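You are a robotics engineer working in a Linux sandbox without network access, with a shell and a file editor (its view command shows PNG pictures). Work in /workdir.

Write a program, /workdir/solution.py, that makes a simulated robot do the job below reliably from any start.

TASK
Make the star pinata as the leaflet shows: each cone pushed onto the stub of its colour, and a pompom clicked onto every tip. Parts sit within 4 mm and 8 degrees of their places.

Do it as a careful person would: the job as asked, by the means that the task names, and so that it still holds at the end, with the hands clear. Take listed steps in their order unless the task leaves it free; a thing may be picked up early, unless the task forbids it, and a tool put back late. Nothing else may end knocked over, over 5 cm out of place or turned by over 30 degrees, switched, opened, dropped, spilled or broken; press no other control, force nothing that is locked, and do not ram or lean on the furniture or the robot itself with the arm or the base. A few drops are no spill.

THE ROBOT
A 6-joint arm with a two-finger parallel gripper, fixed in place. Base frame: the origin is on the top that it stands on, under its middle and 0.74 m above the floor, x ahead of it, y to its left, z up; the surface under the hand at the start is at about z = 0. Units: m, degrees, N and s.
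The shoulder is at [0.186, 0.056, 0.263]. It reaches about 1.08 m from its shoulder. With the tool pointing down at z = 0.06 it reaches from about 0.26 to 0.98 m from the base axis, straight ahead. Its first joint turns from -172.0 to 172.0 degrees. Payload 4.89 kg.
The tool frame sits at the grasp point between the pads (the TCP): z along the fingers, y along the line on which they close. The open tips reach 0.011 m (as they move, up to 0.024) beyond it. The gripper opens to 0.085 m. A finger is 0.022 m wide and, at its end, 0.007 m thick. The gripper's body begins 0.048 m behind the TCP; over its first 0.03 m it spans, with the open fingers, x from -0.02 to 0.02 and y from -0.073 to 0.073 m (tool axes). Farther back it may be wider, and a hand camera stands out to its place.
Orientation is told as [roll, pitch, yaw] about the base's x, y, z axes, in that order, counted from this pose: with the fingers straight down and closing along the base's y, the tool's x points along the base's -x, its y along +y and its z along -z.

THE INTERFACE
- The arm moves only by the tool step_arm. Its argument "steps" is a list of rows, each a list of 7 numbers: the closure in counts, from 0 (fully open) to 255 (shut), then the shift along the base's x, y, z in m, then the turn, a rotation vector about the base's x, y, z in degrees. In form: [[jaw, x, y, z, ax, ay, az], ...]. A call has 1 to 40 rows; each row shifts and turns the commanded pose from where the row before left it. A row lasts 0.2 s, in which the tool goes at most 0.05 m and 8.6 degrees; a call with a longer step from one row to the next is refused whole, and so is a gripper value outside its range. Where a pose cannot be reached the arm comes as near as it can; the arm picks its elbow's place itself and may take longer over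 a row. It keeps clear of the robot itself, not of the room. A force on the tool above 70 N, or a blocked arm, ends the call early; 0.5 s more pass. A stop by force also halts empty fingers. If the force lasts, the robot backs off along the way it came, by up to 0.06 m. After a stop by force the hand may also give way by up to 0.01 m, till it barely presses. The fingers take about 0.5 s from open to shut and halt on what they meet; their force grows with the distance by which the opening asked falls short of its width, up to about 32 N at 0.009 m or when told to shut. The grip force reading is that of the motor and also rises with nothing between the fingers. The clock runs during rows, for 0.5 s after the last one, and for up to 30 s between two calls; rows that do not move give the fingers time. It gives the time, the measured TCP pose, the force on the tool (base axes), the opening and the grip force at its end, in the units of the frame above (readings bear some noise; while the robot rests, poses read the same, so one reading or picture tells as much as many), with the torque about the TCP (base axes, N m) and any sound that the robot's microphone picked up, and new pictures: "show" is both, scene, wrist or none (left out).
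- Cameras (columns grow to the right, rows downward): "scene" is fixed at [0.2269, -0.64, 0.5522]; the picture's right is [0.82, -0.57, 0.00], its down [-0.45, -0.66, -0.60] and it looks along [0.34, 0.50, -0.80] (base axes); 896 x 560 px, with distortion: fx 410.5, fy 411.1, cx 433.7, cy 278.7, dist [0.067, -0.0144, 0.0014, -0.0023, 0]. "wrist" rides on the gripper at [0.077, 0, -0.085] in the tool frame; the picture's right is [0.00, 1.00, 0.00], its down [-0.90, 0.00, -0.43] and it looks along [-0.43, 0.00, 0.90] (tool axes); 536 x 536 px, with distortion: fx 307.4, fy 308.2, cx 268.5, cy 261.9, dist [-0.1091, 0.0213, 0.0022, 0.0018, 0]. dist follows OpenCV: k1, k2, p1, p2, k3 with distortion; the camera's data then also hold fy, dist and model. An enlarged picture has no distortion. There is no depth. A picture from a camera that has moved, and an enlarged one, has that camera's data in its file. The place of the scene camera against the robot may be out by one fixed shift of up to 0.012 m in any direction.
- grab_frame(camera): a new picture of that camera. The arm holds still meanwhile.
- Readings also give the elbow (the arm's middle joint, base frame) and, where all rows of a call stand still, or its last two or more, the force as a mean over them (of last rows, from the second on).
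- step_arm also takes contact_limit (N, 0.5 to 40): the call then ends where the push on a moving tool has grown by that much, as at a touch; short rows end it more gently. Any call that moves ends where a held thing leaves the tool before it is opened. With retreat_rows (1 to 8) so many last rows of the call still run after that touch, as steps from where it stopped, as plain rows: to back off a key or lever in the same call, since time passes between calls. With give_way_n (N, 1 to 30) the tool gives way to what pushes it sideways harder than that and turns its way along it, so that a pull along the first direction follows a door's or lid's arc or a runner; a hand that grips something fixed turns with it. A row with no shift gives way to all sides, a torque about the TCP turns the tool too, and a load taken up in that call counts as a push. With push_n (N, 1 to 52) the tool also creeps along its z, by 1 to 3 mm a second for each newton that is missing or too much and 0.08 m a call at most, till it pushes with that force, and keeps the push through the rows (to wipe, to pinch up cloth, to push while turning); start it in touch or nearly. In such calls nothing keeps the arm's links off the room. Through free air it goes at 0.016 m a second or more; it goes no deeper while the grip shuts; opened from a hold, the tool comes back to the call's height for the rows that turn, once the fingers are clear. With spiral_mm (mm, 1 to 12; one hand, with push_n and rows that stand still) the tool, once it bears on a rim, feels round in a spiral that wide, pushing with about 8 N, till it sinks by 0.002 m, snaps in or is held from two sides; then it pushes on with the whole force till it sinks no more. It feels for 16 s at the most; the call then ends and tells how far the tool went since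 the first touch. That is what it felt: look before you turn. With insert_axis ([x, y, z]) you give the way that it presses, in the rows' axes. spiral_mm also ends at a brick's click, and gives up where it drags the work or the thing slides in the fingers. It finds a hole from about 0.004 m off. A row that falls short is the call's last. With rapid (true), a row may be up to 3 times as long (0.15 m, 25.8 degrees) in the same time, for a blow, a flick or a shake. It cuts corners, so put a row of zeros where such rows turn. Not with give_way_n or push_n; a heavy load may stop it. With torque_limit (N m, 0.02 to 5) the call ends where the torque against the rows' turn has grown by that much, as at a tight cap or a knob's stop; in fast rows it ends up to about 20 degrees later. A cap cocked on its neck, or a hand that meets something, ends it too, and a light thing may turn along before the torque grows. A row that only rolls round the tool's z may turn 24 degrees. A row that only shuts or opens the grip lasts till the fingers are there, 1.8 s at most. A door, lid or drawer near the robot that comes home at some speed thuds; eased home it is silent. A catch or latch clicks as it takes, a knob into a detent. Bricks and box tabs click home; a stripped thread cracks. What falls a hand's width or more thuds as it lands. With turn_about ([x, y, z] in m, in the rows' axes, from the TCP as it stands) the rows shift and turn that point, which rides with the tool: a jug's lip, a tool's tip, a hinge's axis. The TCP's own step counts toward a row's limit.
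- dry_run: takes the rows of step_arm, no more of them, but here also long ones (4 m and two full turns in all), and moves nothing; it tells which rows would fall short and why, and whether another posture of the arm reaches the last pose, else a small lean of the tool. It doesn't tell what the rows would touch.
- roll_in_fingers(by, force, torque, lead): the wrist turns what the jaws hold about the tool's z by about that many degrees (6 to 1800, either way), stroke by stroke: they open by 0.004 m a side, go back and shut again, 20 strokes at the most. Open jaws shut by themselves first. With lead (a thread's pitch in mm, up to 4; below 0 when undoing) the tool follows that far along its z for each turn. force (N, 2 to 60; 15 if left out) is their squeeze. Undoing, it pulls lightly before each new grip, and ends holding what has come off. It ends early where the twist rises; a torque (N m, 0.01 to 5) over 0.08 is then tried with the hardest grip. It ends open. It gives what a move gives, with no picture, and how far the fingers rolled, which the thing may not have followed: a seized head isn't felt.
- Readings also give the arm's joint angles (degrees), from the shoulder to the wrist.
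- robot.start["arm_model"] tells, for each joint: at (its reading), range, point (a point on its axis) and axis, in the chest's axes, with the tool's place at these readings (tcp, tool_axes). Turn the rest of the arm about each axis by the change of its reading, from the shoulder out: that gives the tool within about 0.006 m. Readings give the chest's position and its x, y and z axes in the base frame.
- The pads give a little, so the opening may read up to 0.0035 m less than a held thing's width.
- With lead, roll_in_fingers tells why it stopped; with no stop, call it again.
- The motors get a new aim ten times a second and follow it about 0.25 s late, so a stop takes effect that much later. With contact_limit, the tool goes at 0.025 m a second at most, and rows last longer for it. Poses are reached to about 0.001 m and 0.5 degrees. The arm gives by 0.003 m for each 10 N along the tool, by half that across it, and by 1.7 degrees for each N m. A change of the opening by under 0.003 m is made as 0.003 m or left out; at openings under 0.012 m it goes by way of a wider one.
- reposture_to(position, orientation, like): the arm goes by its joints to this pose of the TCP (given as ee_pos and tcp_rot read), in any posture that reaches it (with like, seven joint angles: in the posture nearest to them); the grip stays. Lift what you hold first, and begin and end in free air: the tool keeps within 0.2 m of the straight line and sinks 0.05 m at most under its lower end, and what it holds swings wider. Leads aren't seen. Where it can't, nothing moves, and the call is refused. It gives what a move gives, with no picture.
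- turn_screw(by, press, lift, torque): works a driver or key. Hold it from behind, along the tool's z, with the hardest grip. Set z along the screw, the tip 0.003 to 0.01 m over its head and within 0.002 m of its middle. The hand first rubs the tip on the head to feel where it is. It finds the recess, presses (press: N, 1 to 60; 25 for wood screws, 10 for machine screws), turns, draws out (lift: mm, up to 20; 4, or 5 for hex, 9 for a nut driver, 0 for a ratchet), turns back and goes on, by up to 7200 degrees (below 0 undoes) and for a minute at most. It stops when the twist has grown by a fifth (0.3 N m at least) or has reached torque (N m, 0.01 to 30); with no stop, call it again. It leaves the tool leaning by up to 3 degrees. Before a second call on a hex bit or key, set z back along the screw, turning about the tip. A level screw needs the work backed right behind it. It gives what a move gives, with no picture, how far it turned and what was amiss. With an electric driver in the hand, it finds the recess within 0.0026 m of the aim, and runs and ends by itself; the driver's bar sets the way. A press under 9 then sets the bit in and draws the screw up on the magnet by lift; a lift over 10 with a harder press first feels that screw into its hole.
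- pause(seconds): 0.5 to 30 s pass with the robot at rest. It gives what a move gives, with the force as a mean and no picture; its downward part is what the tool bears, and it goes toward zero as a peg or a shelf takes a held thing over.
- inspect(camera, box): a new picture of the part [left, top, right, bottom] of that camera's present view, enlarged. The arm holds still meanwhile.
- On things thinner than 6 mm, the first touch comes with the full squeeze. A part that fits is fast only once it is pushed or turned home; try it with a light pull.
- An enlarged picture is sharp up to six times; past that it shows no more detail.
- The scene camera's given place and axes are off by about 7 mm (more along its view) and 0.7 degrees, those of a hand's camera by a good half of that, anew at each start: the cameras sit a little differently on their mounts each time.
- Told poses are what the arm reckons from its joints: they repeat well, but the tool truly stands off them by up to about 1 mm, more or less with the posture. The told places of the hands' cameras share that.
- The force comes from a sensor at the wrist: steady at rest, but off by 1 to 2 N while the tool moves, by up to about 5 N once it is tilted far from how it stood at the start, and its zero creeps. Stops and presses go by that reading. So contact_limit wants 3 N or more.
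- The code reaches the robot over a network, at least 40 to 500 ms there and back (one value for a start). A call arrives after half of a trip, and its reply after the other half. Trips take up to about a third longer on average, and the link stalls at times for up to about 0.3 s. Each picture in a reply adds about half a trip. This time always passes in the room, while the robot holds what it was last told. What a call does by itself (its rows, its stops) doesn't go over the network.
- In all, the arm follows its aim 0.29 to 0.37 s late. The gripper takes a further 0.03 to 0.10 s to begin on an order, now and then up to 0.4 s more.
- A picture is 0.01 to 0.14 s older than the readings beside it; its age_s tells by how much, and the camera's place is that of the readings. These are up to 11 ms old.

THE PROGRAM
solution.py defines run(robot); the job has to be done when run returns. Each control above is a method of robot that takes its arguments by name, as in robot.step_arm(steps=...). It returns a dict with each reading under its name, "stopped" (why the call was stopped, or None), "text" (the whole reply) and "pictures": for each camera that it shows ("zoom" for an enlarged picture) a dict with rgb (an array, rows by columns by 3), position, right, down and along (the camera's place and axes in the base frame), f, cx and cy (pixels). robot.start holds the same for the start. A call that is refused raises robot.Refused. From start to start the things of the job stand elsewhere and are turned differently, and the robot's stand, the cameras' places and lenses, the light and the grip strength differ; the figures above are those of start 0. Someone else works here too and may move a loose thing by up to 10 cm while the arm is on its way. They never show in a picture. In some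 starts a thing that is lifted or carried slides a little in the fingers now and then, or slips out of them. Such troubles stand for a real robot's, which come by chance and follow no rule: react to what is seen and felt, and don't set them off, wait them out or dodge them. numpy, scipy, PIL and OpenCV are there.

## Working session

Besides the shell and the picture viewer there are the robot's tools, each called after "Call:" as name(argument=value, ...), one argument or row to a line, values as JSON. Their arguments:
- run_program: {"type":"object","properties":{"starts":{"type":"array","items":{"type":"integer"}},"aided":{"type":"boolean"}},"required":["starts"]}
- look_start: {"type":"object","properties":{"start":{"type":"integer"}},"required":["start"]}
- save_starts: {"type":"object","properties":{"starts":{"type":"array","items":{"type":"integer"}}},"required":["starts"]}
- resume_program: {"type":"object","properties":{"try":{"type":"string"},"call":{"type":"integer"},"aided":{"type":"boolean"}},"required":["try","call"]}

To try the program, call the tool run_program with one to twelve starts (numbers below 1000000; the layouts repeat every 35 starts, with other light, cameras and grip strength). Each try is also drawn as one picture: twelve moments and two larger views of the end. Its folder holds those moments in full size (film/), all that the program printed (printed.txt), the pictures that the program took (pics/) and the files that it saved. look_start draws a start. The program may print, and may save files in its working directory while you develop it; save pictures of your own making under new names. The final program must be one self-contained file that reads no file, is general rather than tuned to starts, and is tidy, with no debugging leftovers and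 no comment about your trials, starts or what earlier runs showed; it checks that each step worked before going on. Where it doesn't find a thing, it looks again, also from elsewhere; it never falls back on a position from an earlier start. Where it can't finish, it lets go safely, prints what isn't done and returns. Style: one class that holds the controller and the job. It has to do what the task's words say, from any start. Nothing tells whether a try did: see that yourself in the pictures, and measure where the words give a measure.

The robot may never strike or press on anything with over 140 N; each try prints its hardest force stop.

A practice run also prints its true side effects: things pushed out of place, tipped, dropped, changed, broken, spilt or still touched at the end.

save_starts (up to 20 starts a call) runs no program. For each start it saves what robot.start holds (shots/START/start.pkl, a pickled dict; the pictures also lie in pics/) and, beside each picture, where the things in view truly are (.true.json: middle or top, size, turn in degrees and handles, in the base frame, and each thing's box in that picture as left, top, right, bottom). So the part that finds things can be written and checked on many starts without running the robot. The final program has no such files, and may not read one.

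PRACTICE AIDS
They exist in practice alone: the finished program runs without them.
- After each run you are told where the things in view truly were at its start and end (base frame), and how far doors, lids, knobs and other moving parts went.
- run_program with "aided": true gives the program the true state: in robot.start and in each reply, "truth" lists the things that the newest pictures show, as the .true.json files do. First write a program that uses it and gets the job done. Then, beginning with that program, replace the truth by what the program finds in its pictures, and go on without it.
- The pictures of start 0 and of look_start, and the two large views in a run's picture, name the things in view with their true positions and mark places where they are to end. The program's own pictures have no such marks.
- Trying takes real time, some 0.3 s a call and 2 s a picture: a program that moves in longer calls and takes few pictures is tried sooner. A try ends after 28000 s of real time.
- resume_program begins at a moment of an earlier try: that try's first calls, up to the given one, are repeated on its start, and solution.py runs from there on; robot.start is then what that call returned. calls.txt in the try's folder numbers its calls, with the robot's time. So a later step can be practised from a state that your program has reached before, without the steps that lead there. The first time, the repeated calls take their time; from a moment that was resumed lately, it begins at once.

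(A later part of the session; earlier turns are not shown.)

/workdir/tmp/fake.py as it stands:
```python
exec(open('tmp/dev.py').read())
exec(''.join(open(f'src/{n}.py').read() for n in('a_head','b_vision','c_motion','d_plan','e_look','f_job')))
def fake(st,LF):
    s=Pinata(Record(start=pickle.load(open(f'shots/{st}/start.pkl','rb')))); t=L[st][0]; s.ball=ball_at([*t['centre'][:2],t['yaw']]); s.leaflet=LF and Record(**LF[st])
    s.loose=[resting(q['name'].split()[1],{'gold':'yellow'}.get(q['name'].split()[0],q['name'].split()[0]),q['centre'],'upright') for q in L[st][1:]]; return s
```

```bash
cd /workdir && ls && cat build.sh && wc -l src/*.py solution.py && python tmp/lint.py
```

```text
__pycache__
build.sh
pics
runs
shots
solution.py
src
src_ctx10a
src_ctx10b
src_ctx5
src_ctx7a
src_ctx8a
src_ctx9a
src_ctx9b
start0
tmp
#!/bin/bash
# ./build.sh [extra files...]
cd /workdir; cat src/a_head.py src/b_vision.py src/c_motion.py src/d_plan.py src/e_look.py src/f_job.py "$@" > solution.py; python -m py_compile solution.py && wc -l solution.py
   310 src/a_head.py
   593 src/b_vision.py
   244 src/c_motion.py
   208 src/d_plan.py
   233 src/e_look.py
   435 src/f_job.py
    48 src/x_exp.py
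     4 src/y_exp.py
   127 src/z_debug.py
  2023 solution.py
  4225 total
unused top ['run']
attrs never read []
unused methods []
unused methods ['__init__']
no doc ['__init__']
long funcs []
long lines []
```

```bash
cd /workdir && cat src/a_head.py && cat src/f_job.py
```

```text
"""Builds the star pinata in the order of its leaflet.

The wrist camera finds the ball, the leaflet and the parts by fitting models of them to its pictures. Each part is
measured in the fingers, and its stub or pin just before it goes on; then it is slid on by feel. A picture of the
ball after each step, and the sound of each click, tell what is done. What has gone wrong is done again.
"""
from collections import Counter
from contextlib import suppress
from types import SimpleNamespace as Record

import cv2
import numpy as np
from scipy.spatial import cKDTree
from scipy.spatial.transform import Rotation

UP = np.array([0.0, 0.0, 1.0])
SLANT = np.array([0.48, 0.6, 0.64])  # a direction along which no part ever points

# The robot (m, degrees).
TOOL_DOWN = np.diag([-1.0, 1.0, -1.0])
SHOULDER = np.array([0.06, 0.0, 0.263])
UPPER_ARM, FOREARM, WRIST_SIDE, WRIST_LINK, HAND_LENGTH = 0.425, 0.392, 0.134, 0.1, 0.242
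JOINT_MIN = np.array([-166.0, -60.0, 10.0, -62.0, 22.0, -171.0])
JOINT_MAX = np.array([166.0, 108.0, 160.0, 269.0, 158.0, 171.0])
FULL_OPENING = 0.0853
CAMERA_PLACE = np.array([0.077, 0.0, -0.085])
CAMERA_TILT = 25.5
PLATE_MIDDLE, PLATE_HALF = np.array([0.005, -0.045, 0.088]), np.array([0.155, 0.175, 0.013])
SHOULDER_SWEEP = 0.226  # how far the shoulder's housing reaches from the first joint's axis
POLE, POLE_HEAD = np.array([-0.09, -0.17]), 0.96  # the mast on the robot's stand, and the height of what it carries
UPPER_ARM_END, FOREARM_END, WRIST_END = 11, 18, 28  # how many of the arm's spheres reach up to these places
CUT_SHORT = ("out of reach", "now the measured one")  # words of a reply whose rows did not all run

# The kit (m, degrees). Distances on the ball count from its centre.
BALL_HEIGHT, BALL_RADIUS, STUB_RISE = 0.098, 0.056, 12.0
STUB_RADIUS, STUB_CHAMFER, SIDE_STUB_END, TOP_STUB_END = 0.016, 0.0025, 0.076, 0.085
COLLAR_RADIUS, COLLAR_TOP = 0.022, 0.056
STUB_BEARING = {"red": 0, "yellow": 60, "blue": 120, "orange": 180, "green": 240, "purple": 300}
STUBS = (*STUB_BEARING, "pink")
PART_COLOUR = {"rosette": "yellow", "pompom": "white"}  # a cone has the colour of its stub
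CONE_SAG = 4.3
CONE_LENGTH, PIN_FOOT, POMPOM_LENGTH, ROSETTE_HEIGHT = 0.099, 0.088, 0.026, 0.009
LEAFLET_WIDTH, LEAFLET_HEIGHT, LEAFLET_LEAN, LEAFLET_DEPTH = 0.42, 0.297, 60.0, 0.19
LEAFLET_PLAY, LEAFLET_SWING = 0.024, 21.0  # how far it may be slid along and back, and turned, out of the arm's way
RESTING = {"cone": (CONE_LENGTH, 0.0205, 12.7), "pompom": (POMPOM_LENGTH, 0.012, 0.0),
           "rosette": (ROSETTE_HEIGHT, 0.027, 0.0)}  # length, radius, dip of the axis when lying
FLAP_RINGS = np.array([(0.0248, 0.0041), (0.0229, 0.0084), (0.017, 0.0114), (0.028, 0.0047), (0.028, 0.0093),
                       (0.023, 0.013), (0.019, 0.0143)])  # height and radius of the edges of a pompom's flaps
POMPOM_PROFILE = [(0.0, 0.0118), (0.007, 0.0136), (0.012, 0.0142), (0.018, 0.0142), (0.0225, 0.0127), (0.0265, 0.0093),
                  (0.028, 0.0045)]
FLAP_ROWS, POMPOM_DOME = (0.0, 0.0083, 0.0132, 0.0183), 0.0225  # where its rows of flaps end, and its dome begins
BLOB_AREA = {"cone": 0.0018, "pompom": 0.0005, "rosette": 0.0015}

# The leaflet's steps. Within a step the order is free.
STEPS = [[("cone", "purple"), ("cone", "green"), ("cone", "red")],
         [("cone", "orange"), ("cone", "blue"), ("cone", "yellow")],
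         [("rosette", "pink")], [("cone", "pink")], [("pompom", "pink")],
         [("pompom", "green"), ("pompom", "purple"), ("pompom", "red")],
         [("pompom", "yellow"), ("pompom", "blue"), ("pompom", "orange")]]
WHOLE, ARMS = {entry for step in STEPS for entry in step}, {("cone", stub) for stub in STUB_BEARING}

# For each kind: the opening on the way in, the opening asked (the cones crack in a hard grip), the part's width,
# how far the finger tips pass its axis, and the angles between fingers and axis, the best first. At a negative
# angle the camera is on the other side.
GRIPS = {"cone": Record(open=0.058, shut=0.037, width=0.041, bite=0.0105,
                        leans=(52, 59, 43, 34, 49, 72, 86, 102, 118, 134, -86, -102)),
         "pompom": Record(open=0.04, shut=0.019, width=0.0235, bite=0.006,
                          leans=(42, 52, 60, 31, 18, 75, 90, 120, 135)),
         "rosette": Record(open=0.072, shut=0.044, width=0.0536, bite=0.004, leans=(0, 12, 24)),
         "ball": Record(open=0.05, shut=0.0, width=0.032, bite=0.016, leans=(0, 15, 30))}
STEEPEST_LEAN = 65  # a grip beyond this only serves to move a part that has fallen over
SHALLOW_BITES = {("cone", 49): 0.004}  # a grip with the very tips, for the edge of the arm's reach

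# The ball slides before a side pompom clicks, so these are tapped home against its inertia with the back of the
# shut fingers. The arm lags: told to go out by the stroke and straight back, it turns round after the swing.
TAP_STROKE, TAP_SWING = 0.1, 0.072
HARDEST_PRESS = 46.0  # N, on the top pompom, which the table backs
TAP_DRIFT = 0.02  # how far the taps may carry the ball off
FINGER_BACKS = [Record(base=np.array([0, -s * 0.007, 0.014]), axis=np.array([0.0, s, 0.0])) for s in (1, -1)]
FINGER_TIPS = Record(base=np.array([0, 0, 0.024]), axis=-UP)
MOUNT_VIEWS = [(0.25, 0, 0, 80, 0), (0.5, 0, 0, 80, 0), (0.5, 0, 0, -80, 0), (0.25, 0, 0, -80, 0),
               (0.38, 0, 0, 0, 0.19), (0.38, 0, 0, 0, -0.19), (0.27, 120, 35, 0, 0), (0.27, -120, 35, 0, 0),
               (0.45, 180, 25, 0, 0)]  # distance, bearing, tilt and roll of the camera, and how far it aims to the side
ASTRIDE_OPENING = 0.04  # the fingers turn the star by a side cone without gripping it
TIGHT, ROOMY = 0.006, 0.014  # the clearance that the hand needs, and that beyond which more is no better
HELD_TRIES = 3  # after so many tries with one grip, the part is set down and taken anew
CLOSE_UP = (0.008, 0.004, 0.002, 0.0015)  # how far off an outline is sought in a close picture, round by round
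GONE_BELOW = {"cone": 0.3, "rosette": 0.15, "pompom": 0.2}  # share of a fitted part's outline that has its colour

# Ranges of hue, saturation and brightness once a picture is divided by the table's colour. The foil cones
# mirror the table, which in these terms pales them but keeps their hue.
TABLE_TINT = np.array([1.22, 1.0, 0.72])
COLOURS = {
    "purple": [((-122, -68), (0.24, 1), (0.1, 9))],
    "pink": [((-90, -62), (0.26, 0.54), (0.4, 9)), ((-62, -10), (0.26, 0.8), (0.35, 9))],
    "red": [((-30, 12), (0.3, 1), (0.1, 9))],
    "orange": [((17, 35), (0.34, 1), (0.2, 9))],
    "yellow": [((37, 85), (0.32, 1), (0.2, 9)), ((42, 180), (0.12, 0.45), (1.15, 9))],
    "green": [((90, 163), (0.3, 1), (0.12, 1.3))],
    "blue": [((206, 234), (0.42, 1), (0.12, 9))],
    "white": [((192, 232), (0.16, 0.5), (0.15, 9))],
    "paper": [((192, 232), (0.14, 0.45), (0.45, 9))],
    "table": [((-125, 235), (0, 0.17), (0.35, 1.6))],
}
MIDDLE_HUE = {"purple": (-125, -74), "pink": (-70, -12), "red": (-8, 9)}


def unit(v):
    v = np.asarray(v, float)
    return v / np.maximum(np.linalg.norm(v, axis=-1, keepdims=True), 1e-12)


def turn(axis, degrees):
    """Rotation matrices about the base axis 'x', 'y' or 'z'."""
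    a = np.radians(np.asarray(degrees, float))
    i = "xyz".index(axis)
    j, k = (i + 1) % 3, (i + 2) % 3
    m = np.zeros(a.shape + (3, 3))
    m[..., i, i] = 1.0
    m[..., j, j] = m[..., k, k] = np.cos(a)
    m[..., k, j] = np.sin(a)
    m[..., j, k] = -np.sin(a)
    return m


def direction(bearing, rise=0.0):
    b, r = np.broadcast_arrays(np.radians(bearing), np.radians(rise))
    return np.stack([np.cos(b) * np.cos(r), np.sin(b) * np.cos(r), np.sin(r)], -1)


def bearing_of(v):
    return float(np.degrees(np.arctan2(v[1], v[0])))


def angle_between(a, b):
    return float(np.degrees(np.arccos(np.clip(unit(a) @ unit(b), -1.0, 1.0))))


def frame_along(z, x=None):
    """Axes (as columns) with the given z, and with x as near to the given one as can be."""
    z = unit(z)
    x = np.eye(3)[np.argmin(np.abs(z))] if x is None else np.asarray(x, float)
    x = unit(x - z * (x @ z))
    return np.column_stack([x, np.cross(z, x), z])


def level_frame(z):
    """Axes with the given z and a level x."""
    x = np.cross(UP, z)
    return frame_along(z, x if np.linalg.norm(x) > 0.1 else (0, 1, 0))


def across(v, axis):
    """The part of a vector that is square to an axis."""
    return v - (v @ axis) * axis


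def turn_by(vector):
    """The rotation matrix of a rotation vector in degrees."""
    return Rotation.from_rotvec(vector, degrees=True).as_matrix()


def turn_between(start, end):
    """The rotation vector, in degrees, that takes one set of axes to another."""
    return Rotation.from_matrix(end @ start.T).as_rotvec(degrees=True)


def arm_frames(q):
    """Side axis, elbow, wrist, wrist link, TCP and tool axes for joint angles (..., 6)."""
    q = np.asarray(q, float)
    side = direction(q[..., 0] + 90)
    elbow = SHOULDER + UPPER_ARM * direction(q[..., 0], 90 - q[..., 1])
    wrist = elbow + FOREARM * direction(q[..., 0], 90 - q[..., 1] - q[..., 2])
    pitch = q[..., 1] + q[..., 2] - q[..., 3]
    link = direction(q[..., 0], -pitch)
    axes = (turn("z", q[..., 0]) @ turn("y", pitch) @ turn("x", 90 - q[..., 4])
            @ turn("z", -q[..., 5]) @ TOOL_DOWN)
    tcp = wrist + WRIST_SIDE * side + WRIST_LINK * link + HAND_LENGTH * axes[..., 2]
    return side, elbow, wrist, link, tcp, axes


def joint_angles(tcp, axes):
    """Elbow-up joint angles (..., 6) for tool poses; NaN where the arm cannot take them."""
    w = tcp - HAND_LENGTH * axes[..., 2] - SHOULDER
    with np.errstate(invalid="ignore"):
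        out = np.sqrt(w[..., 0] ** 2 + w[..., 1] ** 2 - WRIST_SIDE ** 2)
        q1 = np.degrees(np.arctan2(w[..., 1], w[..., 0]) - np.arctan2(WRIST_SIDE, out))
        m = turn("z", -q1) @ axes @ TOOL_DOWN
        pitch = np.arctan2(m[..., 0, 2], m[..., 2, 2])
        q5 = 90 + np.degrees(np.arcsin(np.clip(m[..., 1, 2], -1, 1)))
        q6 = -np.degrees(np.arctan2(m[..., 1, 0], m[..., 1, 1]))
        f, z = out - WRIST_LINK * np.cos(pitch), w[..., 2] + WRIST_LINK * np.sin(pitch)
        q3 = np.arccos((f * f + z * z - UPPER_ARM ** 2 - FOREARM ** 2) / (2 * UPPER_ARM * FOREARM))
        q2 = np.arctan2(f, z) - np.arctan2(FOREARM * np.sin(q3), UPPER_ARM + FOREARM * np.cos(q3))
        q = np.stack([q1, *np.degrees([q2, q3, q2 + q3 - pitch]), q5, q6], -1)
        fine = ((q >= JOINT_MIN) & (q <= JOINT_MAX)).all(-1)
    return np.where(fine[..., None], q, np.nan)


def finger_reach(opening):
    """How far the finger tips stand beyond the TCP."""
    return np.sqrt(0.057 ** 2 - (opening / 2 - 0.006) ** 2) - 0.033


def arm_spheres(q):
    """The middles (n, WRIST_END, 3) and the radii of spheres that cover the arm, for joint angles (n, 6)."""
    side, elbow, wrist, link, tcp, axes = arm_frames(q)
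    arm = [(SHOULDER + 0.14 * side, 0.08), (elbow + 0.13 * side, 0.075), (elbow + 0.02 * side, 0.07)]
    arm += [(SHOULDER + 0.138 * side + t * (elbow - SHOULDER), 0.062) for t in np.linspace(0.2, 0.9, 8)]
    arm += [(elbow + 0.007 * side + t * (wrist - elbow), 0.05) for t in np.linspace(0.2, 0.9, 7)]
    arm += [(wrist + t * side, 0.049) for t in (-0.018, 0.02, 0.06)]
    arm += [(wrist + WRIST_SIDE * side + t * link, 0.048) for t in (-0.022, 0.01, 0.05)]
    arm += [(tcp - t * axes[..., 2], 0.047) for t in (0.264, 0.235, 0.2, 0.17)]
    return np.stack([middle for middle, _ in arm], 1), [radius for _, radius in arm]


def gaps_to_robot(points, radii):
    """How far the spheres of the arm and the hand keep from the robot's stand and from the links before them."""
    pole = np.linalg.norm(points[..., :2] - POLE, axis=-1)
    gaps = np.minimum(pole - 0.04, np.maximum(pole - 0.3, POLE_HEAD - points[..., 2]))
    outer = np.s_[:, FOREARM_END - 3:]
    far = points[outer]
    column = np.maximum(np.linalg.norm(far[..., :2] - SHOULDER[:2], axis=-1) - 0.087, far[..., 2] - 0.345)
    pedestal = np.maximum(np.linalg.norm(far[..., :2], axis=-1) - 0.125, far[..., 2] - 0.08)
    plate = box_distance(far - PLATE_MIDDLE, PLATE_HALF)
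    plate[:, 3] -= 0.035  # the housing of the first wrist joint juts out
    gaps[outer] = np.minimum.reduce([gaps[outer], plate, column, pedestal])
    for first, link, margin in ((FOREARM_END, np.s_[:UPPER_ARM_END], 0.007),
                                (WRIST_END, np.s_[UPPER_ARM_END:FOREARM_END], 0.0)):
        apart = np.linalg.norm(points[:, first:, None] - points[:, None, link], axis=-1) - radii[link] - margin
        gaps[:, first:] = np.minimum(gaps[:, first:], apart.min(-1))
    return gaps - radii


def hand_spheres(opening):
    """Spheres (x, y, z, radius) in the tool frame that cover the hand."""
    half, tip, k = opening / 2, finger_reach(opening), opening / FULL_OPENING
    spheres = [(0, 0, -0.14, 0.044), (0, 0, -0.115, 0.043), (0, 0, -0.067, 0.022),
               (-0.05, 0, -0.122, 0.019), (-0.05, 0, -0.099, 0.019),
               (0.088, 0, -0.097, 0.025), (0.058, 0, -0.118, 0.014)]
    for s in (-1, 1):
        knee = np.array([0, s * (0.055 + 0.012 * k), -0.064 - 0.019 * k, 0.014])
        heel = np.array([0, s * (half + 0.024), tip - 0.044, 0.014])
        spheres += [(0, s * 0.024, -0.086, 0.025), knee, (2 * knee + heel) / 3, (knee + 2 * heel) / 3, heel]
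        for x in (-1, 1):
            spheres += [(x * 0.01, s * (half + 0.008), tip - 0.046, 0.0105),
                        (x * 0.01, s * (half / 2 + 0.011), tip / 2 - 0.06, 0.011)]
            spheres += [(x * 0.005, s * (half + 0.006), tip - back, 0.0072) for back in (0.006, 0.017, 0.029)]
    return np.array(spheres, float)


def part_spheres(kind, base, axis):
    """Spheres (x, y, z, radius) that cover a loose part."""
    if kind == "rosette":
        ring = base + ROSETTE_HEIGHT / 2 * axis + 0.022 * direction(np.arange(0, 360, 30)) @ frame_along(axis).T
        return np.column_stack([ring, np.full(len(ring), 0.007)])
    chain = {"cone": [(0.016, 0.0225), (0.034, 0.018), (0.05, 0.0145), (0.064, 0.0115), (0.076, 0.009),
                      (0.086, 0.0065), (0.095, 0.005)],
             "pompom": [(0.013, 0.0145)]}[kind]
    return np.array([[*(base + h * axis), r] for h, r in chain])


def holding(kind, lean):
    """How a part lies in the tool frame when the fingers lean by so much from its axis and stop short of its base."""
    grip, axis = GRIPS[kind], direction(0, lean - 90)
    bite = SHALLOW_BITES.get((kind, lean), grip.bite)
    height = 0.009 if kind == "pompom" and lean > 90 else 0.002 + bite * abs(axis[2]) + 0.011 * abs(axis[0])
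    return Record(kind=kind, lean=lean, axis=axis, base=(finger_reach(grip.width) - bite) * UP - height * axis)


def grips_for(kind):
    return [holding(kind, lean) for lean in GRIPS[kind].leans]


def poses_for(held, base, axis):
    """Tool poses all round an axis that bring something in the tool frame to a place."""
    axes = level_frame(axis) @ turn("z", np.arange(0, 360, 10)) @ level_frame(held.axis).T
    return base - axes @ held.base, axes


def in_sight(points, radius, spheres):
< truncated lines 282-461 >
...d.kind != "pompom")
            turned = turn_by(twist * seat.axis) @ axes
            shift = 0.6 * across(line - base, seat.axis) + stride * onward + (self.aim[1] - turned) @ self.held.base
            if not self.send([np.append(shift, turn_between(self.aim[1], turned))] + 3 * [np.zeros(6)]):
                break
            base, force = self.tcp + self.axes @ self.held.base, np.array(self.reading["wrist_force"]) - zero
            depth, push, rub = (seat.end - base) @ seat.axis, -force @ onward, across(force, seat.axis)
            line = line + unit(rub) * np.clip(0.0004 * (np.linalg.norm(rub) - 0.5), 0.0, 0.0007)
            if push > limit:
                patience = 0 if goal > depth > seat.depth - 0.002 else patience - 1
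            if self.held.kind == "pompom" and -0.0015 < depth < min(goal, 0.006):
                drag.append(push)  # on its pin a pompom runs free; beside it, it shoves the ball along
                patience = 0 if len(drag) >= 5 and np.mean(drag) > 1.1 else patience
        return depth, patience == 0 or "snap" in self.sounds

    def push_on(self, seat, axes, limit):
        """Pushes the held part home, or draws it off again. Returns whether it stays on its seat."""
        pompom, least, offsets = self.held.kind == "pompom", seat.depth - 0.004, [np.zeros(3)]
        if pompom:
            offsets += list(0.0013 * direction(np.arange(3) * 120 + 60 * self.held.tries) @ level_frame(seat.axis).T)
        for offset in offsets:
            self.settle(seat.end + offset + 0.003 * seat.axis - axes @ self.held.base, axes)
            zero = self.rest()
            depth, stopped = self.slide(seat, seat.end + offset, seat.depth + 0.005, zero, limit, 2 if pompom else 7)
            if stopped and depth > least:
                return True
            if self.slide(seat, self.tcp + self.axes @ self.held.base, -0.003, zero, limit, 7)[1]:
                return True
            if not stopped or depth > seat.depth - 0.005:
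                break
            least = max(least, depth + 0.006)
        return False

    def fit(self):
        """Puts the held part on the ball. One that leaves the fingers at its seat is on until a picture says no."""
        held, stub = self.held, self.held.stub
        held.tries += 1
        self.measure_held()
        tcp, axes = self.best_way(self.ways_to_fit(held, stub, self.ball, self.obstacles(stub)))
        seat = self.measure_seat(stub, tcp, axes)
        self.measure_held()
        if angle_between(axes @ held.axis, seat.axis) > 5:
            raise Setback(f"the {held.kind} has turned in the fingers")
        before = seat.end + 0.025 * seat.axis - axes @ held.base
        self.travel(before, axes)
        self.sounds, stays = "", False
        try:
            stays = self.push_on(seat, axes, 4.0 if stub == "pink" else 2.2)
        finally:
            if stays or not self.held:
                self.fitted.add((held.kind, stub))
                self.clicked |= {stub} if "snap" in self.sounds else set()
                self.let_go(GRIPS[held.kind].open)
        if not stays:
            self.glide(before, axes)
            raise Setback(f"the {held.kind} does not go on")

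    def press_top(self):
        """Presses on the top pompom with the shut fingers until it clicks."""
        tcp, axes = self.best_way(self.ways_to_click("pink", self.ball, self.obstacles("pink")), TIGHT / 2)
        self.opening, self.sounds = 0.0, ""
        self.travel(tcp + 0.03 * UP, axes)
        self.settle(tcp + 0.012 * UP, axes)
        zero = self.rest()
        for _ in range(32):
            self.glide(self.aim[0] - 0.001 * UP)
            if (self.rest() - zero) @ UP > HARDEST_PRESS or "snap" in self.sounds:
                break
        self.glide(tcp + 0.03 * UP, axes)

    def tap(self, stub):
        """Gives a side pompom a short blow along its pin."""
        axis = star_part(self.ball, "pompom", stub).axis
        tcp, axes = self.best_way(self.ways_to_click(stub, self.ball, self.obstacles(stub)), TIGHT / 2)
        self.opening, self.sounds, start = 0.0, "", tcp + (TAP_SWING - self.overshoot) * axis
        self.travel(start, axes)
        self.settle(start, axes)
        self.send([np.append(way * TAP_STROKE * axis, np.zeros(3)) for way in (-1, 1, 0)], rapid=True)

    def click(self, stub):
        """Clicks home a pompom that sits on its pin."""
        if stub == "pink":
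            self.press_top()
        else:
            self.tap(stub)
        if "snap" not in self.sounds:
            self.overshoot = min(self.overshoot + 0.003, 0.022)
            raise Setback("the pompom has not clicked")
        self.clicked.add(stub)

    def shift_ball(self, goal, ways):
        """Takes the ball to a goal: just off the table by its top stub if that is bare, else by pushing a side cone."""
        ball, gripped = self.ball, self.top_is_bare()
        tcp, axes = self.best_way(ways, TIGHT / 2)
        self.opening = opening = GRIPS["ball"].open if gripped else ASTRIDE_OPENING
        self.travel(tcp - 0.06 * axes[:, 2], axes)
        seen, share = refit_ball([self.picture(tcp, 0.07)], ball, self.fitted, [], (0.006, 0.003))
        if share < 0.4 or np.linalg.norm(seen.centre - ball.centre) > 0.006:
            raise Setback("the ball is not where it was")
        poses = [carried(tcp + gripped * 0.005 * UP, axes, ball, place) for place in places_between(ball, goal)]
        try:
            self.settle(tcp, axes)
            if gripped:
                self.set_fingers(GRIPS["ball"].shut)
            if not ((self.fingers_hold("ball") or not gripped) and self.glide(*poses[0], pace=0.002)
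                    and self.send(self.rows_through(poses, 0.006, 6.0 if gripped else 2.0))):
                raise Setback("the ball did not come along")
            self.glide(*carried(tcp, axes, ball, goal), pace=0.0015)
            self.ball = goal
        finally:
            self.let_go(opening)

    def move_ball(self, goals, room_at, least):
        """Takes the ball to the best of some goals, or first a part out of its way. Returns whether it did either."""
        def in_the_way(part):
            return self.barring(goal, [part]) or (self.room_to_pick(part, kit_spheres(goal, self.fitted, []))
                                                  < TIGHT <= self.room_to_pick(part, self.obstacles(part)))

        goal, ways = self.best_place(goals, room_at, least) or (None, None)
        part = goal and next(filter(in_the_way, self.loose), None)
        if part:
            return self.relocate(part, lambda moved: not in_the_way(moved))
        if goal:
            self.shift_ball(goal, ways)
        return bool(goal)

    def make_room(self):
        """Moves or turns the ball if the hand lacks room round it. Returns whether anything was moved.

        As long as the top stub is bare, the ball goes to a place that serves for all the rest, if there is one."""
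        room = self.room_ahead(self.ball) if self.top_is_bare() else ROOMY
        if room < 1.5 * TIGHT and self.move_ball(self.other_spots(), self.room_ahead, max(room + 0.003, TIGHT)):
            return True
        return self.room_now(self.ball) < TIGHT and self.move_ball(self.other_bearings(), self.room_now, TIGHT + 0.002)

    def relocate(self, part, suits=lambda part: True):
        """Takes a loose part to a better spot, if the hand can get at it. Returns whether it did."""
        if self.room_to_pick(stood_up(part), self.obstacles(part)) < TIGHT:
            return False
        part = stood_up(self.look_again(part))
        self.pick(part, max(grips_for(part.kind),
                            key=lambda held: most_room([self.ways_to_pick(held, part, self.obstacles(part))])))
        self.set_down(suits)
        return True

    def free(self, part):
        """Takes a part to a better spot, or else moves what bars the way to it. Returns whether anything was moved."""
        def room_beside(ball, _=None):
            return self.room_to_pick(part, kit_spheres(ball, self.fitted, []))

        stood_up(part)
        twist = room_beside(None) < 1.5 * TIGHT and self.swing_for(part)
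        if twist:
            self.swing_leaflet(self.leaflet, twist)
            return True
        if self.relocate(part):
            return True
        gaps = np.minimum(self.pick_gaps(part, []), ROOMY)
        if gaps.max() >= TIGHT:
            others = [other for other in self.loose if other is not part]
            bars = np.array([self.pick_gaps(part, [other]) < gaps for other in others]).reshape(-1, len(gaps))
            way = np.argmin(np.where(gaps >= TIGHT, bars.sum(0) - 100 * gaps, np.inf))
            return any(self.relocate(other, lambda moved: self.pick_gaps(part, [moved])[way] > gaps[way])
                       for other, barred in zip(others, bars) if barred[way])
        goals = self.other_spots() if self.top_is_bare() else self.other_bearings()
        return room_beside(None) > TIGHT and self.move_ball(goals, room_beside, TIGHT + 0.002)

    def clear_way(self, step):
        """Sees to it that each loose part can be picked when it is due. Returns whether anything was moved."""
        awkward = [part for part in self.loose if 1.5 * TIGHT > self.room_to_pick(
            part, kit_spheres(self.ball, WHOLE if part.kind == "pompom" else ARMS | self.fitted, []))]
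        due = [part for entry in step for part in self.parts_for(*entry)]
        if all(self.room_to_pick(part, self.obstacles(part)) < TIGHT for part in due):
            awkward += due
        return any(self.free(part) for part in awkward)

    # ------------------------------------------------------------------ the job

    def check_star(self, view):
        """Strikes off the parts that a picture of the ball shows not to be on it."""
        pieces = {entry: part_piece(star_part(self.ball, *entry)) for entry in self.fitted}
        covered = {("rosette", "pink"), ("cone", "pink")} if ("cone", "pink") in self.fitted else set()
        for (kind, stub), solid in pieces.items():
            nearer = [other for other in pieces.values() if distance_to(view, other) < distance_to(view, solid)]
            hidden = sum((silhouette(view, other) for other in nearer), view.blind.astype(np.uint8)) > 0
            body = (silhouette(view, solid) > 0)
            shown = body & ~hidden
            if ((kind, stub) not in covered and shown.sum() > 0.3 * body.sum() > 0
                    and view.masks[solid.colour][shown].mean() < GONE_BELOW[kind]):
                self.fitted.discard((kind, stub))
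                self.clicked -= {stub} if kind == "pompom" else set()

    def stands_proud(self, view, stub):
        """Whether a picture from above shows that a side cone with its pompom has crept out on its stub."""
        pompom, cone = (part_piece(star_part(self.ball, kind, stub)) for kind in ("pompom", "cone"))
        seen, share = fit_piece([view], pompom, pompom.origin, plain([cone]), (0.003, 0.006, 0.1),
                                (0.008, 0.004, 0.002, 0.0015))
        shift, ray = seen.origin - pompom.origin, pompom.origin - view.eye
        return share > 0.5 and (shift - ray * shift[2] / ray[2]) @ pompom.axes[:, 2] > 0.0025

    def reseat(self, view):
        """Taps home a side cone that has crept out on its stub. Returns whether there was one to tap."""
        proud = [stub for stub in STUB_BEARING if self.stands_proud(view, stub)]
        for stub in proud:
            if self.reseated[stub] < 2:
                self.tap(stub)
                self.reseated[stub] += 1
                return True
        if proud:
            print("Not done: these cones do not sit fully home:", ", ".join(proud))
        return False

    def fetch(self, step):
        """Picks up a part of a step and fits it, or sets it down where it can be gripped the way its stub needs."""
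        stub, part, held = self.choose(step, self.look_again(self.choose(step)[1]))
        self.pick(part, held, stub)
        if self.ways_to_fit(self.held, stub, self.ball, self.obstacles(stub)).gaps.max() >= TIGHT:
            self.fit()
            return
        grips = [grip for grip in grips_for(part.kind)[:5]
                 if self.ways_to_fit(grip, stub, self.ball, self.obstacles(stub)).gaps.max() > TIGHT]
        self.set_down(lambda moved: not grips or moved.posture == "lying"
                      or most_room(self.ways_to_pick(grip, moved, self.obstacles()) for grip in grips) > 0.008)

    def advance(self):
        """Does the next thing that is to be done. Returns whether there was any."""
        if not self.leaflet:
            self.find_room()
        if not self.calibrated:
            self.calibrate()
        if self.held and self.held.tries >= HELD_TRIES:
            self.set_down()
        view = self.look_at_ball()
        self.check_star(view)
        if not self.steps_left():
            return self.reseat(view)
        step = self.steps_left()[0]
        if self.held and (self.held.kind, self.held.stub) in step:
            self.fit()
        elif self.held:
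            self.set_down()
        elif step[0] in self.fitted:
            if not self.make_room():
                self.click(step[0][1])
        else:
            if self.missing() or self.setbacks > 2:
                self.survey(lambda _: not self.missing(), 0.42, self.lost)
            if not (self.clear_way(step) or self.make_room()):
                self.fetch(step)
        return True

    def put_away(self):
        """Leaves what the fingers hold on the table."""
        middle = np.append(np.mean(self.ground, 0), 0.0)
        self.look_down_on(middle, 0.5)
        try:
            self.set_down()
        except Setback:
            spots = self.free_spots(middle, 0.06)
            spot = spots[np.argmax(np.linalg.norm(spots - self.ball.centre, axis=1) > 0.25)]
            self.travel(spot + 0.15 * UP, self.axes)
            self.glide(spot, pace=0.004, contact_limit=4.0)
            self.let_go(FULL_OPENING)

    def make(self):
        """Works through the leaflet, trying again after setbacks as long as there is progress."""
        most, rounds, reason = 0, 0, "it took too many tries"
        while self.setbacks < 12 and rounds < 25:
            try:
                if not self.advance():
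                    return
            except (Setback, self.robot.Refused) as setback:
                self.setbacks, reason = self.setbacks + 1, setback
            rounds += 1
            if len(self.fitted) + len(self.clicked) > most:
                most, rounds, self.setbacks = len(self.fitted) + len(self.clicked), 0, 0
        with suppress(Setback, self.robot.Refused):
            if self.held:
                self.put_away()
        undone = [f"{kind} on {stub}" for step in STEPS for kind, stub in step if not self.done(kind, stub)]
        print(f"Not finished, as {reason}. Not done: {', '.join(undone) or 'the last check'}.")


def run(robot):
    Pinata(robot).make()
```

```bash
cd /workdir && sed -n 280,310p src/a_head.py && sed -n 1,152p src/f_job.py
```

```text
def in_sight(points, radius, spheres):
    """Which balls round points of the tool frame the wrist camera sees past the spheres."""
    lines, middles = points - CAMERA_PLACE, spheres[:, :3] - CAMERA_PLACE
    lengths = np.linalg.norm(lines, axis=1, keepdims=True)
    ahead = np.clip(unit(lines) @ middles.T, 0, lengths)
    gaps = np.linalg.norm(middles - ahead[..., None] * unit(lines)[:, None], axis=-1) - spheres[:, 3]
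    free = (gaps > radius * ahead / lengths) | (ahead < 0.015)
    local = lines @ turn("y", -CAMERA_TILT)
    return free.all(1) & (np.abs(local[:, :2]).max(1) + radius < 0.8 * local[:, 2])


def joined(ways):
    return Record(**{key: np.concatenate([vars(some)[key] for some in ways]) for key in ("tcp", "axes", "gaps")})


def most_room(options):
    """The most clearance that any of some sets of ways offers, up to what is roomy."""
    room = -1.0
    for ways in options:
        room = max(room, ways.gaps.max())
        if room >= ROOMY:
            return ROOMY
    return room


def box_distance(points, half):
    d = np.abs(points) - half
    return np.linalg.norm(np.maximum(d, 0), axis=-1) + np.minimum(d.max(-1), 0)


    # ------------------------------------------------------------------ handling

    def held_piece(self):
        tcp, axes = self.tcp, self.axes
        return piece(self.held.kind, self.held.colour, tcp + axes @ self.held.base,
                     frame_along(axes @ self.held.axis, SLANT))

    def look_again(self, part):
        """A loose part as fresh pictures from above show it."""
        length, radius, _ = RESTING[part.kind]
        self.look_down_on(part.base + 0.35 * length * part.axis, 0.36, radius)
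        self.take_stock(self.picture())
        for other in self.loose:
            if (other.kind, other.colour) == (part.kind, part.colour) and np.linalg.norm(other.spot - part.spot) < 0.03:
                if other.kind == "pompom":
                    vars(other).update(vars(examine(self.picture(other.base, 0.03), other, self.surroundings())))
                return other
        self.lost = part.base
        raise Setback(f"the {part.kind} is not where it was")

    def pick(self, part, held, stub=None):
        """Takes a loose part off the table, for a stub or only to move it."""
        grip, (length, radius, _) = GRIPS[part.kind], RESTING[part.kind]
        tcp, axes = self.best_way(self.ways_to_pick(held, part, self.obstacles(part)))
        self.opening = grip.open
        self.travel(tcp - 0.06 * axes[:, 2], axes)
        view = self.picture(part.base + 0.4 * length * part.axis, max(0.6 * length, radius) + 0.015)
        seen, share = refit([view], part, self.surroundings(), CLOSE_UP)
        others = [other for other in self.loose if other is not part]
        if (share < (0.3 if part.kind == "rosette" else 0.45)  # the rosette's teeth fray its outline
                or np.linalg.norm(seen.spot - part.spot) > 0.012 or angle_between(seen.axis, part.axis) > 12):
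            self.loose, self.lost = others, part.base
            raise Setback(f"the {part.kind} is not where it was")
        twist = turn("z", seen.bearing - part.bearing if part.posture == "lying" else 0.0)
        tcp, axes = seen.base + twist @ (tcp - part.base), twist @ axes
        self.glide(tcp - 0.06 * axes[:, 2], axes)
        try:
            self.settle(tcp, axes)
            self.set_fingers(grip.shut)
            if not self.fingers_hold(part.kind):
                raise Setback(f"the fingers have missed the {part.kind}")
        except Setback:
            self.let_go(grip.open)
            raise
        self.loose = others
        self.held = Record(kind=part.kind, colour=part.colour, lean=held.lean, stub=stub, tries=0,
                           axis=unit(self.axes.T @ seen.axis * (1, 0, 1)),
                           base=self.axes.T @ (seen.base - self.tcp) * (1, 0, 1))
        self.glide(self.aim[0] + 0.02 * UP)

    def let_go(self, opening):
        """Opens the fingers and draws them back."""
        self.held = None
        self.set_fingers(opening)
        self.glide(self.aim[0] - 0.04 * self.aim[1][:, 2], pace=0.008)

    def measure_held(self):
        """Sees how the part lies in the fingers."""
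        held, (length, radius, _) = self.held, RESTING[self.held.kind]
        solid = self.held_piece()
        view = self.picture(solid.origin + 0.5 * length * solid.axes[:, 2], max(0.35 * length, radius) + 0.008)
        view.blind = view.hand
        if held.kind == "pompom":
            solid, clearness = centre_pompom(view, solid, 0.005)
            seen = clearness > 0.13
        else:
            solid, share = fit_piece([view], solid, solid.origin + min(0.014, length / 2) * solid.axes[:, 2], [],
                                     (0.003, 0.0005, 6.0 if held.kind == "cone" else 0.3), (0.005, 0.0025, 0.0012))
            seen = share > 0.4
        if not seen:
            held.tries = HELD_TRIES
            raise Setback(f"the {held.kind} does not lie in the fingers as it should")
        held.base, held.axis = self.axes.T @ (solid.origin - self.tcp), self.axes.T @ solid.axes[:, 2]

    def free_spots(self, near, room):
        """Points of the table that have room round them, the nearest to a point first."""
        spots = near * (1, 1, 0) + np.pad(np.mgrid[-0.3:0.31:0.02, -0.3:0.31:0.02].reshape(2, -1).T, ((0, 0), (0, 1)))
        spots = spots[(self.inland(spots) > room - 0.008) & (leaflet_distance(self.leaflet, spots) > room)]
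        return spots[np.argsort(np.linalg.norm(spots - near * (1, 1, 0), axis=1))]

    def set_down(self, suits=lambda part: True):
        """Stands the held part on a near spot that suits, clear of the star and easy to pick from."""
        held, obstacles, spots = self.held, self.obstacles(), self.free_spots(self.tcp, 0.04)[::2]
        star = kit_spheres(self.ball, WHOLE, self.loose)
        gaps = (np.linalg.norm(spots[:, None, :2] - star[:, :2], axis=-1) - star[:, 3]).min(1)
        strain = np.maximum(np.abs(np.linalg.norm((spots - SHOULDER)[:, :2], axis=1) - 0.57) - 0.2, 0)
        costs = np.linalg.norm(spots - self.tcp, axis=1) + 2 * strain - 3 * np.minimum(gaps, 0.09)
        upright = abs(held.lean) < STEEPEST_LEAN
        poses, room = ([("upright", 0)], ROOMY) if upright else ([("lying", b) for b in range(0, 360, 60)], 0.008)
        for part in (resting(held.kind, held.colour, spot, *pose)
                     for spot in spots[gaps > 0.04][np.argsort(costs[gaps > 0.04])] for pose in poses):
            ways = self.ways_to_pick(held, part, obstacles)
            if (ways.gaps.max() > 0.008 and suits(part) and most_room(
                    self.ways_to_pick(grip, part, star) for grip in grips_for(held.kind)[:3]) >= room):
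                break
        else:
            raise Setback(f"there is no spot to set the {held.kind} down")
        tcp, axes = self.best_way(ways)
        self.travel(tcp + 0.03 * UP, axes)
        self.glide(tcp - 0.001 * UP, axes, pace=0.002, contact_limit=4.0)
        self.let_go(GRIPS[held.kind].open)
        part.score, part.range = 0.0, 1.0
        self.loose.append(part)

    def sight_poses(self, tcp, axes, seat):
        """Two places near the pose of fitting from which the camera sees a seat from either side."""
        out, side, bearing = (grid.reshape(-1, 1) for grid in np.meshgrid(
            (0.02, 0.04, 0.06, 0.09), (0.04, 0.06, 0.08, 0.1), np.arange(0, 360, 20)))
        places = tcp + out * seat.axis + side * direction(bearing[:, 0]) @ level_frame(seat.axis).T
        spheres = np.vstack([hand_spheres(self.reading["gripper_width"]), self.load()])
        fine = np.all([in_sight((seat.end - depth * seat.axis - places) @ axes, seat.radius, spheres)
                       for depth in (0.0, 0.015)], 0)
        q = joint_angles(places, np.broadcast_to(axes, (len(places), 3, 3)))
        fine[fine] = self.clearance(q[fine], self.opening, self.obstacles(), self.load()) > 0.008
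        places = places[fine]
        lines = places + axes @ CAMERA_PLACE - seat.end
        slant = np.degrees(np.arccos(unit(lines) @ seat.axis))
        single = np.minimum(slant, 28) - 100 * np.linalg.norm(lines, axis=1)
        apart = np.degrees(np.arccos(np.clip(unit(lines) @ unit(lines).T, -1, 1)))
        if not len(places) or apart.max() < 15:
            raise Setback("the camera cannot get a view")
        pair = np.argmax(np.where(apart >= 15, np.minimum(apart, 50) + single + single[:, None], -np.inf))
        return sorted(places[list(divmod(pair, len(places)))], key=lambda place: np.linalg.norm(place - self.tcp))

    def measure_seat(self, stub, tcp, axes):
        """The end and the axis of the stub or pin that the held part goes onto, seen with the hand turned as it
        will be then, so that the camera's errors are the same for both."""
        seat, views = seat_of(self.ball, self.held.kind, stub), []
        for place in self.sight_poses(tcp, axes, seat):
            self.travel(place, axes)
            views.append(self.picture(seat.end - 0.01 * seat.axis, 0.036))
        others = [solid for solid in ball_pieces(self.ball, self.fitted) if solid.colour != stub]
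        spread = (0.004, 0.003, 3.0 if self.held.kind == "pompom" else 0.7)
        solid, share = fit_piece(views, seat.piece, seat.end, plain(others), spread, (0.007, 0.004, 0.002, 0.001))
        seat.axis = solid.axes[:, 2]
        seat.end, expected = solid.origin + seat.length * seat.axis, seat.end
        if share < 0.5 or np.linalg.norm(seat.end - expected) > 0.012:
            raise Setback("the ball is not where it was")
        return seat

    def slide(self, seat, line, goal, zero, limit, patience):
        """Slides the held part to a depth on its seat, along a line through a point, and gives way where it rubs.

        Where the force passes the limit (N) it eases off, as often as its patience lasts, and from then on it
        twists the part to and fro. Returns how deep the part is, and whether it was felt to stop there."""
        base, axes = self.tcp + self.axes @ self.held.base, self.aim[1]
        depth, push, twist, drag = (seat.end - base) @ seat.axis, 0.0, 0.0, []
        onward = -seat.axis * np.sign(goal - depth)
        while (seat.end - goal * seat.axis - base) @ onward > 0 and patience > 0 and "snap" not in self.sounds:
            stride = -0.0004 if push > limit else 0.001 if depth < 0.004 or push > 1 else 0.0018
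            twist = -twist or 3.0 * (push > limit and self.held.kind != "pompom")
            turned = turn_by(twist * seat.axis) @ axes
```

```bash
cd /workdir && export OMP_NUM_THREADS=1 OPENBLAS_NUM_THREADS=1; (python tmp/ksim.py 0.04 1 $(seq 4 19) > tmp/ks_a.txt 2>&1 &) ; (python tmp/ksim.py 0.04 1 $(seq 20 34) > tmp/ks_b.txt 2>&1 &) ; sleep 240; cat tmp/ks_a.txt tmp/ks_b.txt
```

```text
4 1 OK  cpu 52 slow 39 t 595 ["(0, 'DOWN', 'cone', None)", "(0, 'DOWN', 'pompom', None)", "(0, 'SHIFT', 57, 10)"] 3
5 1 OK  cpu 15 slow 0 t 581 ["(0, 'DOWN', 'cone', None)", "(0, 'DOWN', 'pompom', None)"] 2
6 1 OK  cpu 26 slow 14 t 618 ["(0, 'DOWN', 'pompom', None)", "(0, 'SHIFT', 63, -20)", "(0, 'DOWN', 'cone', None)"] 3
7 1 OK  cpu 40 slow 15 t 879 ["(0, 'SHIFT', 122, 0)", "(0, 'DOWN', 'cone', None)", "(0, 'SB', 'there is no spot to set the cone down', ['relocate', 'set_down', 'set_down'])", "(0, 'DOWN', 'pompom', None)", "(0, 'SHIFT', 128, -10)", "(2, 'DOWN', 'cone', None)", "(14, 'DOWN', 'pompom', 'blue')"] 14
8 1 OK  cpu 10 slow 0 t 562 ["(14, 'DOWN', 'pompom', 'blue')"] 1
9 1 OK  cpu 11 slow 0 t 555 ["(10, 'DOWN', 'pompom', None)", "(14, 'kick', 14, -75)"] 2
10 1 OK  cpu 27 slow 3 t 788 ["(0, 'SHIFT', 72, 0)", "(0, 'DOWN', 'cone', None)", "(0, 'SHIFT', 156, -20)", "(0, 'DOWN', 'pompom', None)", "(11, 'DOWN', 'pompom', None)", "(11, 'SB', 'there is no spot to set the pompom down', ['relocate', 'set_down', 'set_down'])", "(14, 'TURN', 0, 20)"] 12
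11 1 OK  cpu 17 slow 4 t 576 ["(0, 'SHIFT', 72, 10)", "(0, 'DOWN', 'pompom', None)"] 2
12 1 OK  cpu 16 slow 1 t 613 ["(0, 'SHIFT', 57, 0)", "(1, 'kick', -35, 0)", "(1, 'SHIFT', 0, -10)", "(1, 'DOWN', 'pompom', None)", "(9, 'kick', -63, 2)", "(10, 'DOWN', 'pompom', None)"] 6
13 1 OK  cpu 14 slow 2 t 616 ["(0, 'SWING', np.float64(3.5))", "(0, 'DOWN', 'pompom', None)", "(0, 'SHIFT', 20, 20)", "(0, 'DOWN', 'cone', None)"] 4
20 1 OK  cpu 21 slow 7 t 654 ["(0, 'SHIFT', 63, -10)", "(11, 'DOWN', 'pompom', None)", "(14, 'DOWN', 'pompom', 'orange')"] 3
21 1 OK  cpu 10 slow 0 t 533 ["(9, 'kick', 63, 13)", "(14, 'kick', -41, -32)"] 2
22 1 OK  cpu 12 slow 1 t 645 ["(0, 'DOWN', 'cone', None)", "(0, 'SHIFT', 0, 30)", "(0, 'DOWN', 'pompom', None)", "(10, 'kick', 52, -67)", "(14, 'DOWN', 'pompom', 'orange')"] 5
23 1 OK  cpu 14 slow 1 t 628 ["(0, 'SHIFT', 85, -20)", "(0, 'DOWN', 'rosette', None)", "(11, 'DOWN', 'pompom', None)", "(13, 'kick', -32, 0)"] 4
24 1 OK  cpu 15 slow 1 t 627 ["(0, 'SHIFT', 28, -20)", "(0, 'DOWN', 'cone', None)"] 4
25 1 OK  cpu 45 slow 33 t 609 ["(0, 'SHIFT', 20, 0)", "(0, 'SHIFT', 0, 20)"] 2
26 1 OK  cpu 17 slow 2 t 722 ["(0, 'kick', 87, 38)", "(0, 'DOWN', 'cone', None)", "(0, 'DOWN', 'pompom', None)", "(0, 'SHIFT', 60, 30)", "(14, 'DOWN', 'pompom', 'orange')"] 7
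27 1 OK  cpu 13 slow 1 t 551 ["(0, 'SHIFT', 40, -20)"] 1
28 1 OK  cpu 17 slow 2 t 762 ["(0, 'SWING', np.float64(7.0))", "(0, 'DOWN', 'pompom', None)", "(0, 'SHIFT', 20, 20)", "(8, 'kick', 97, -20)", "(8, 'DOWN', 'pompom', None)", "(10, 'kick', 72, -56)", "(10, 'DOWN', 'pompom', None)", "(10, 'TURN', 0, 20)", "(11, 'TURN', 0, -50)", "(11, 'SB', 'the camera cannot get a view', ['fit', 'measure_seat', 'sight_poses'])", "(14, 'kick', 34, -3)"] 13
29 1 OK  cpu 54 slow 41 t 655 ["(0, 'DOWN', 'cone', None)", "(0, 'SHIFT', 40, -10)", "(0, 'DOWN', 'rosette', None)", "(10, 'DOWN', 'pompom', None)"] 4
```

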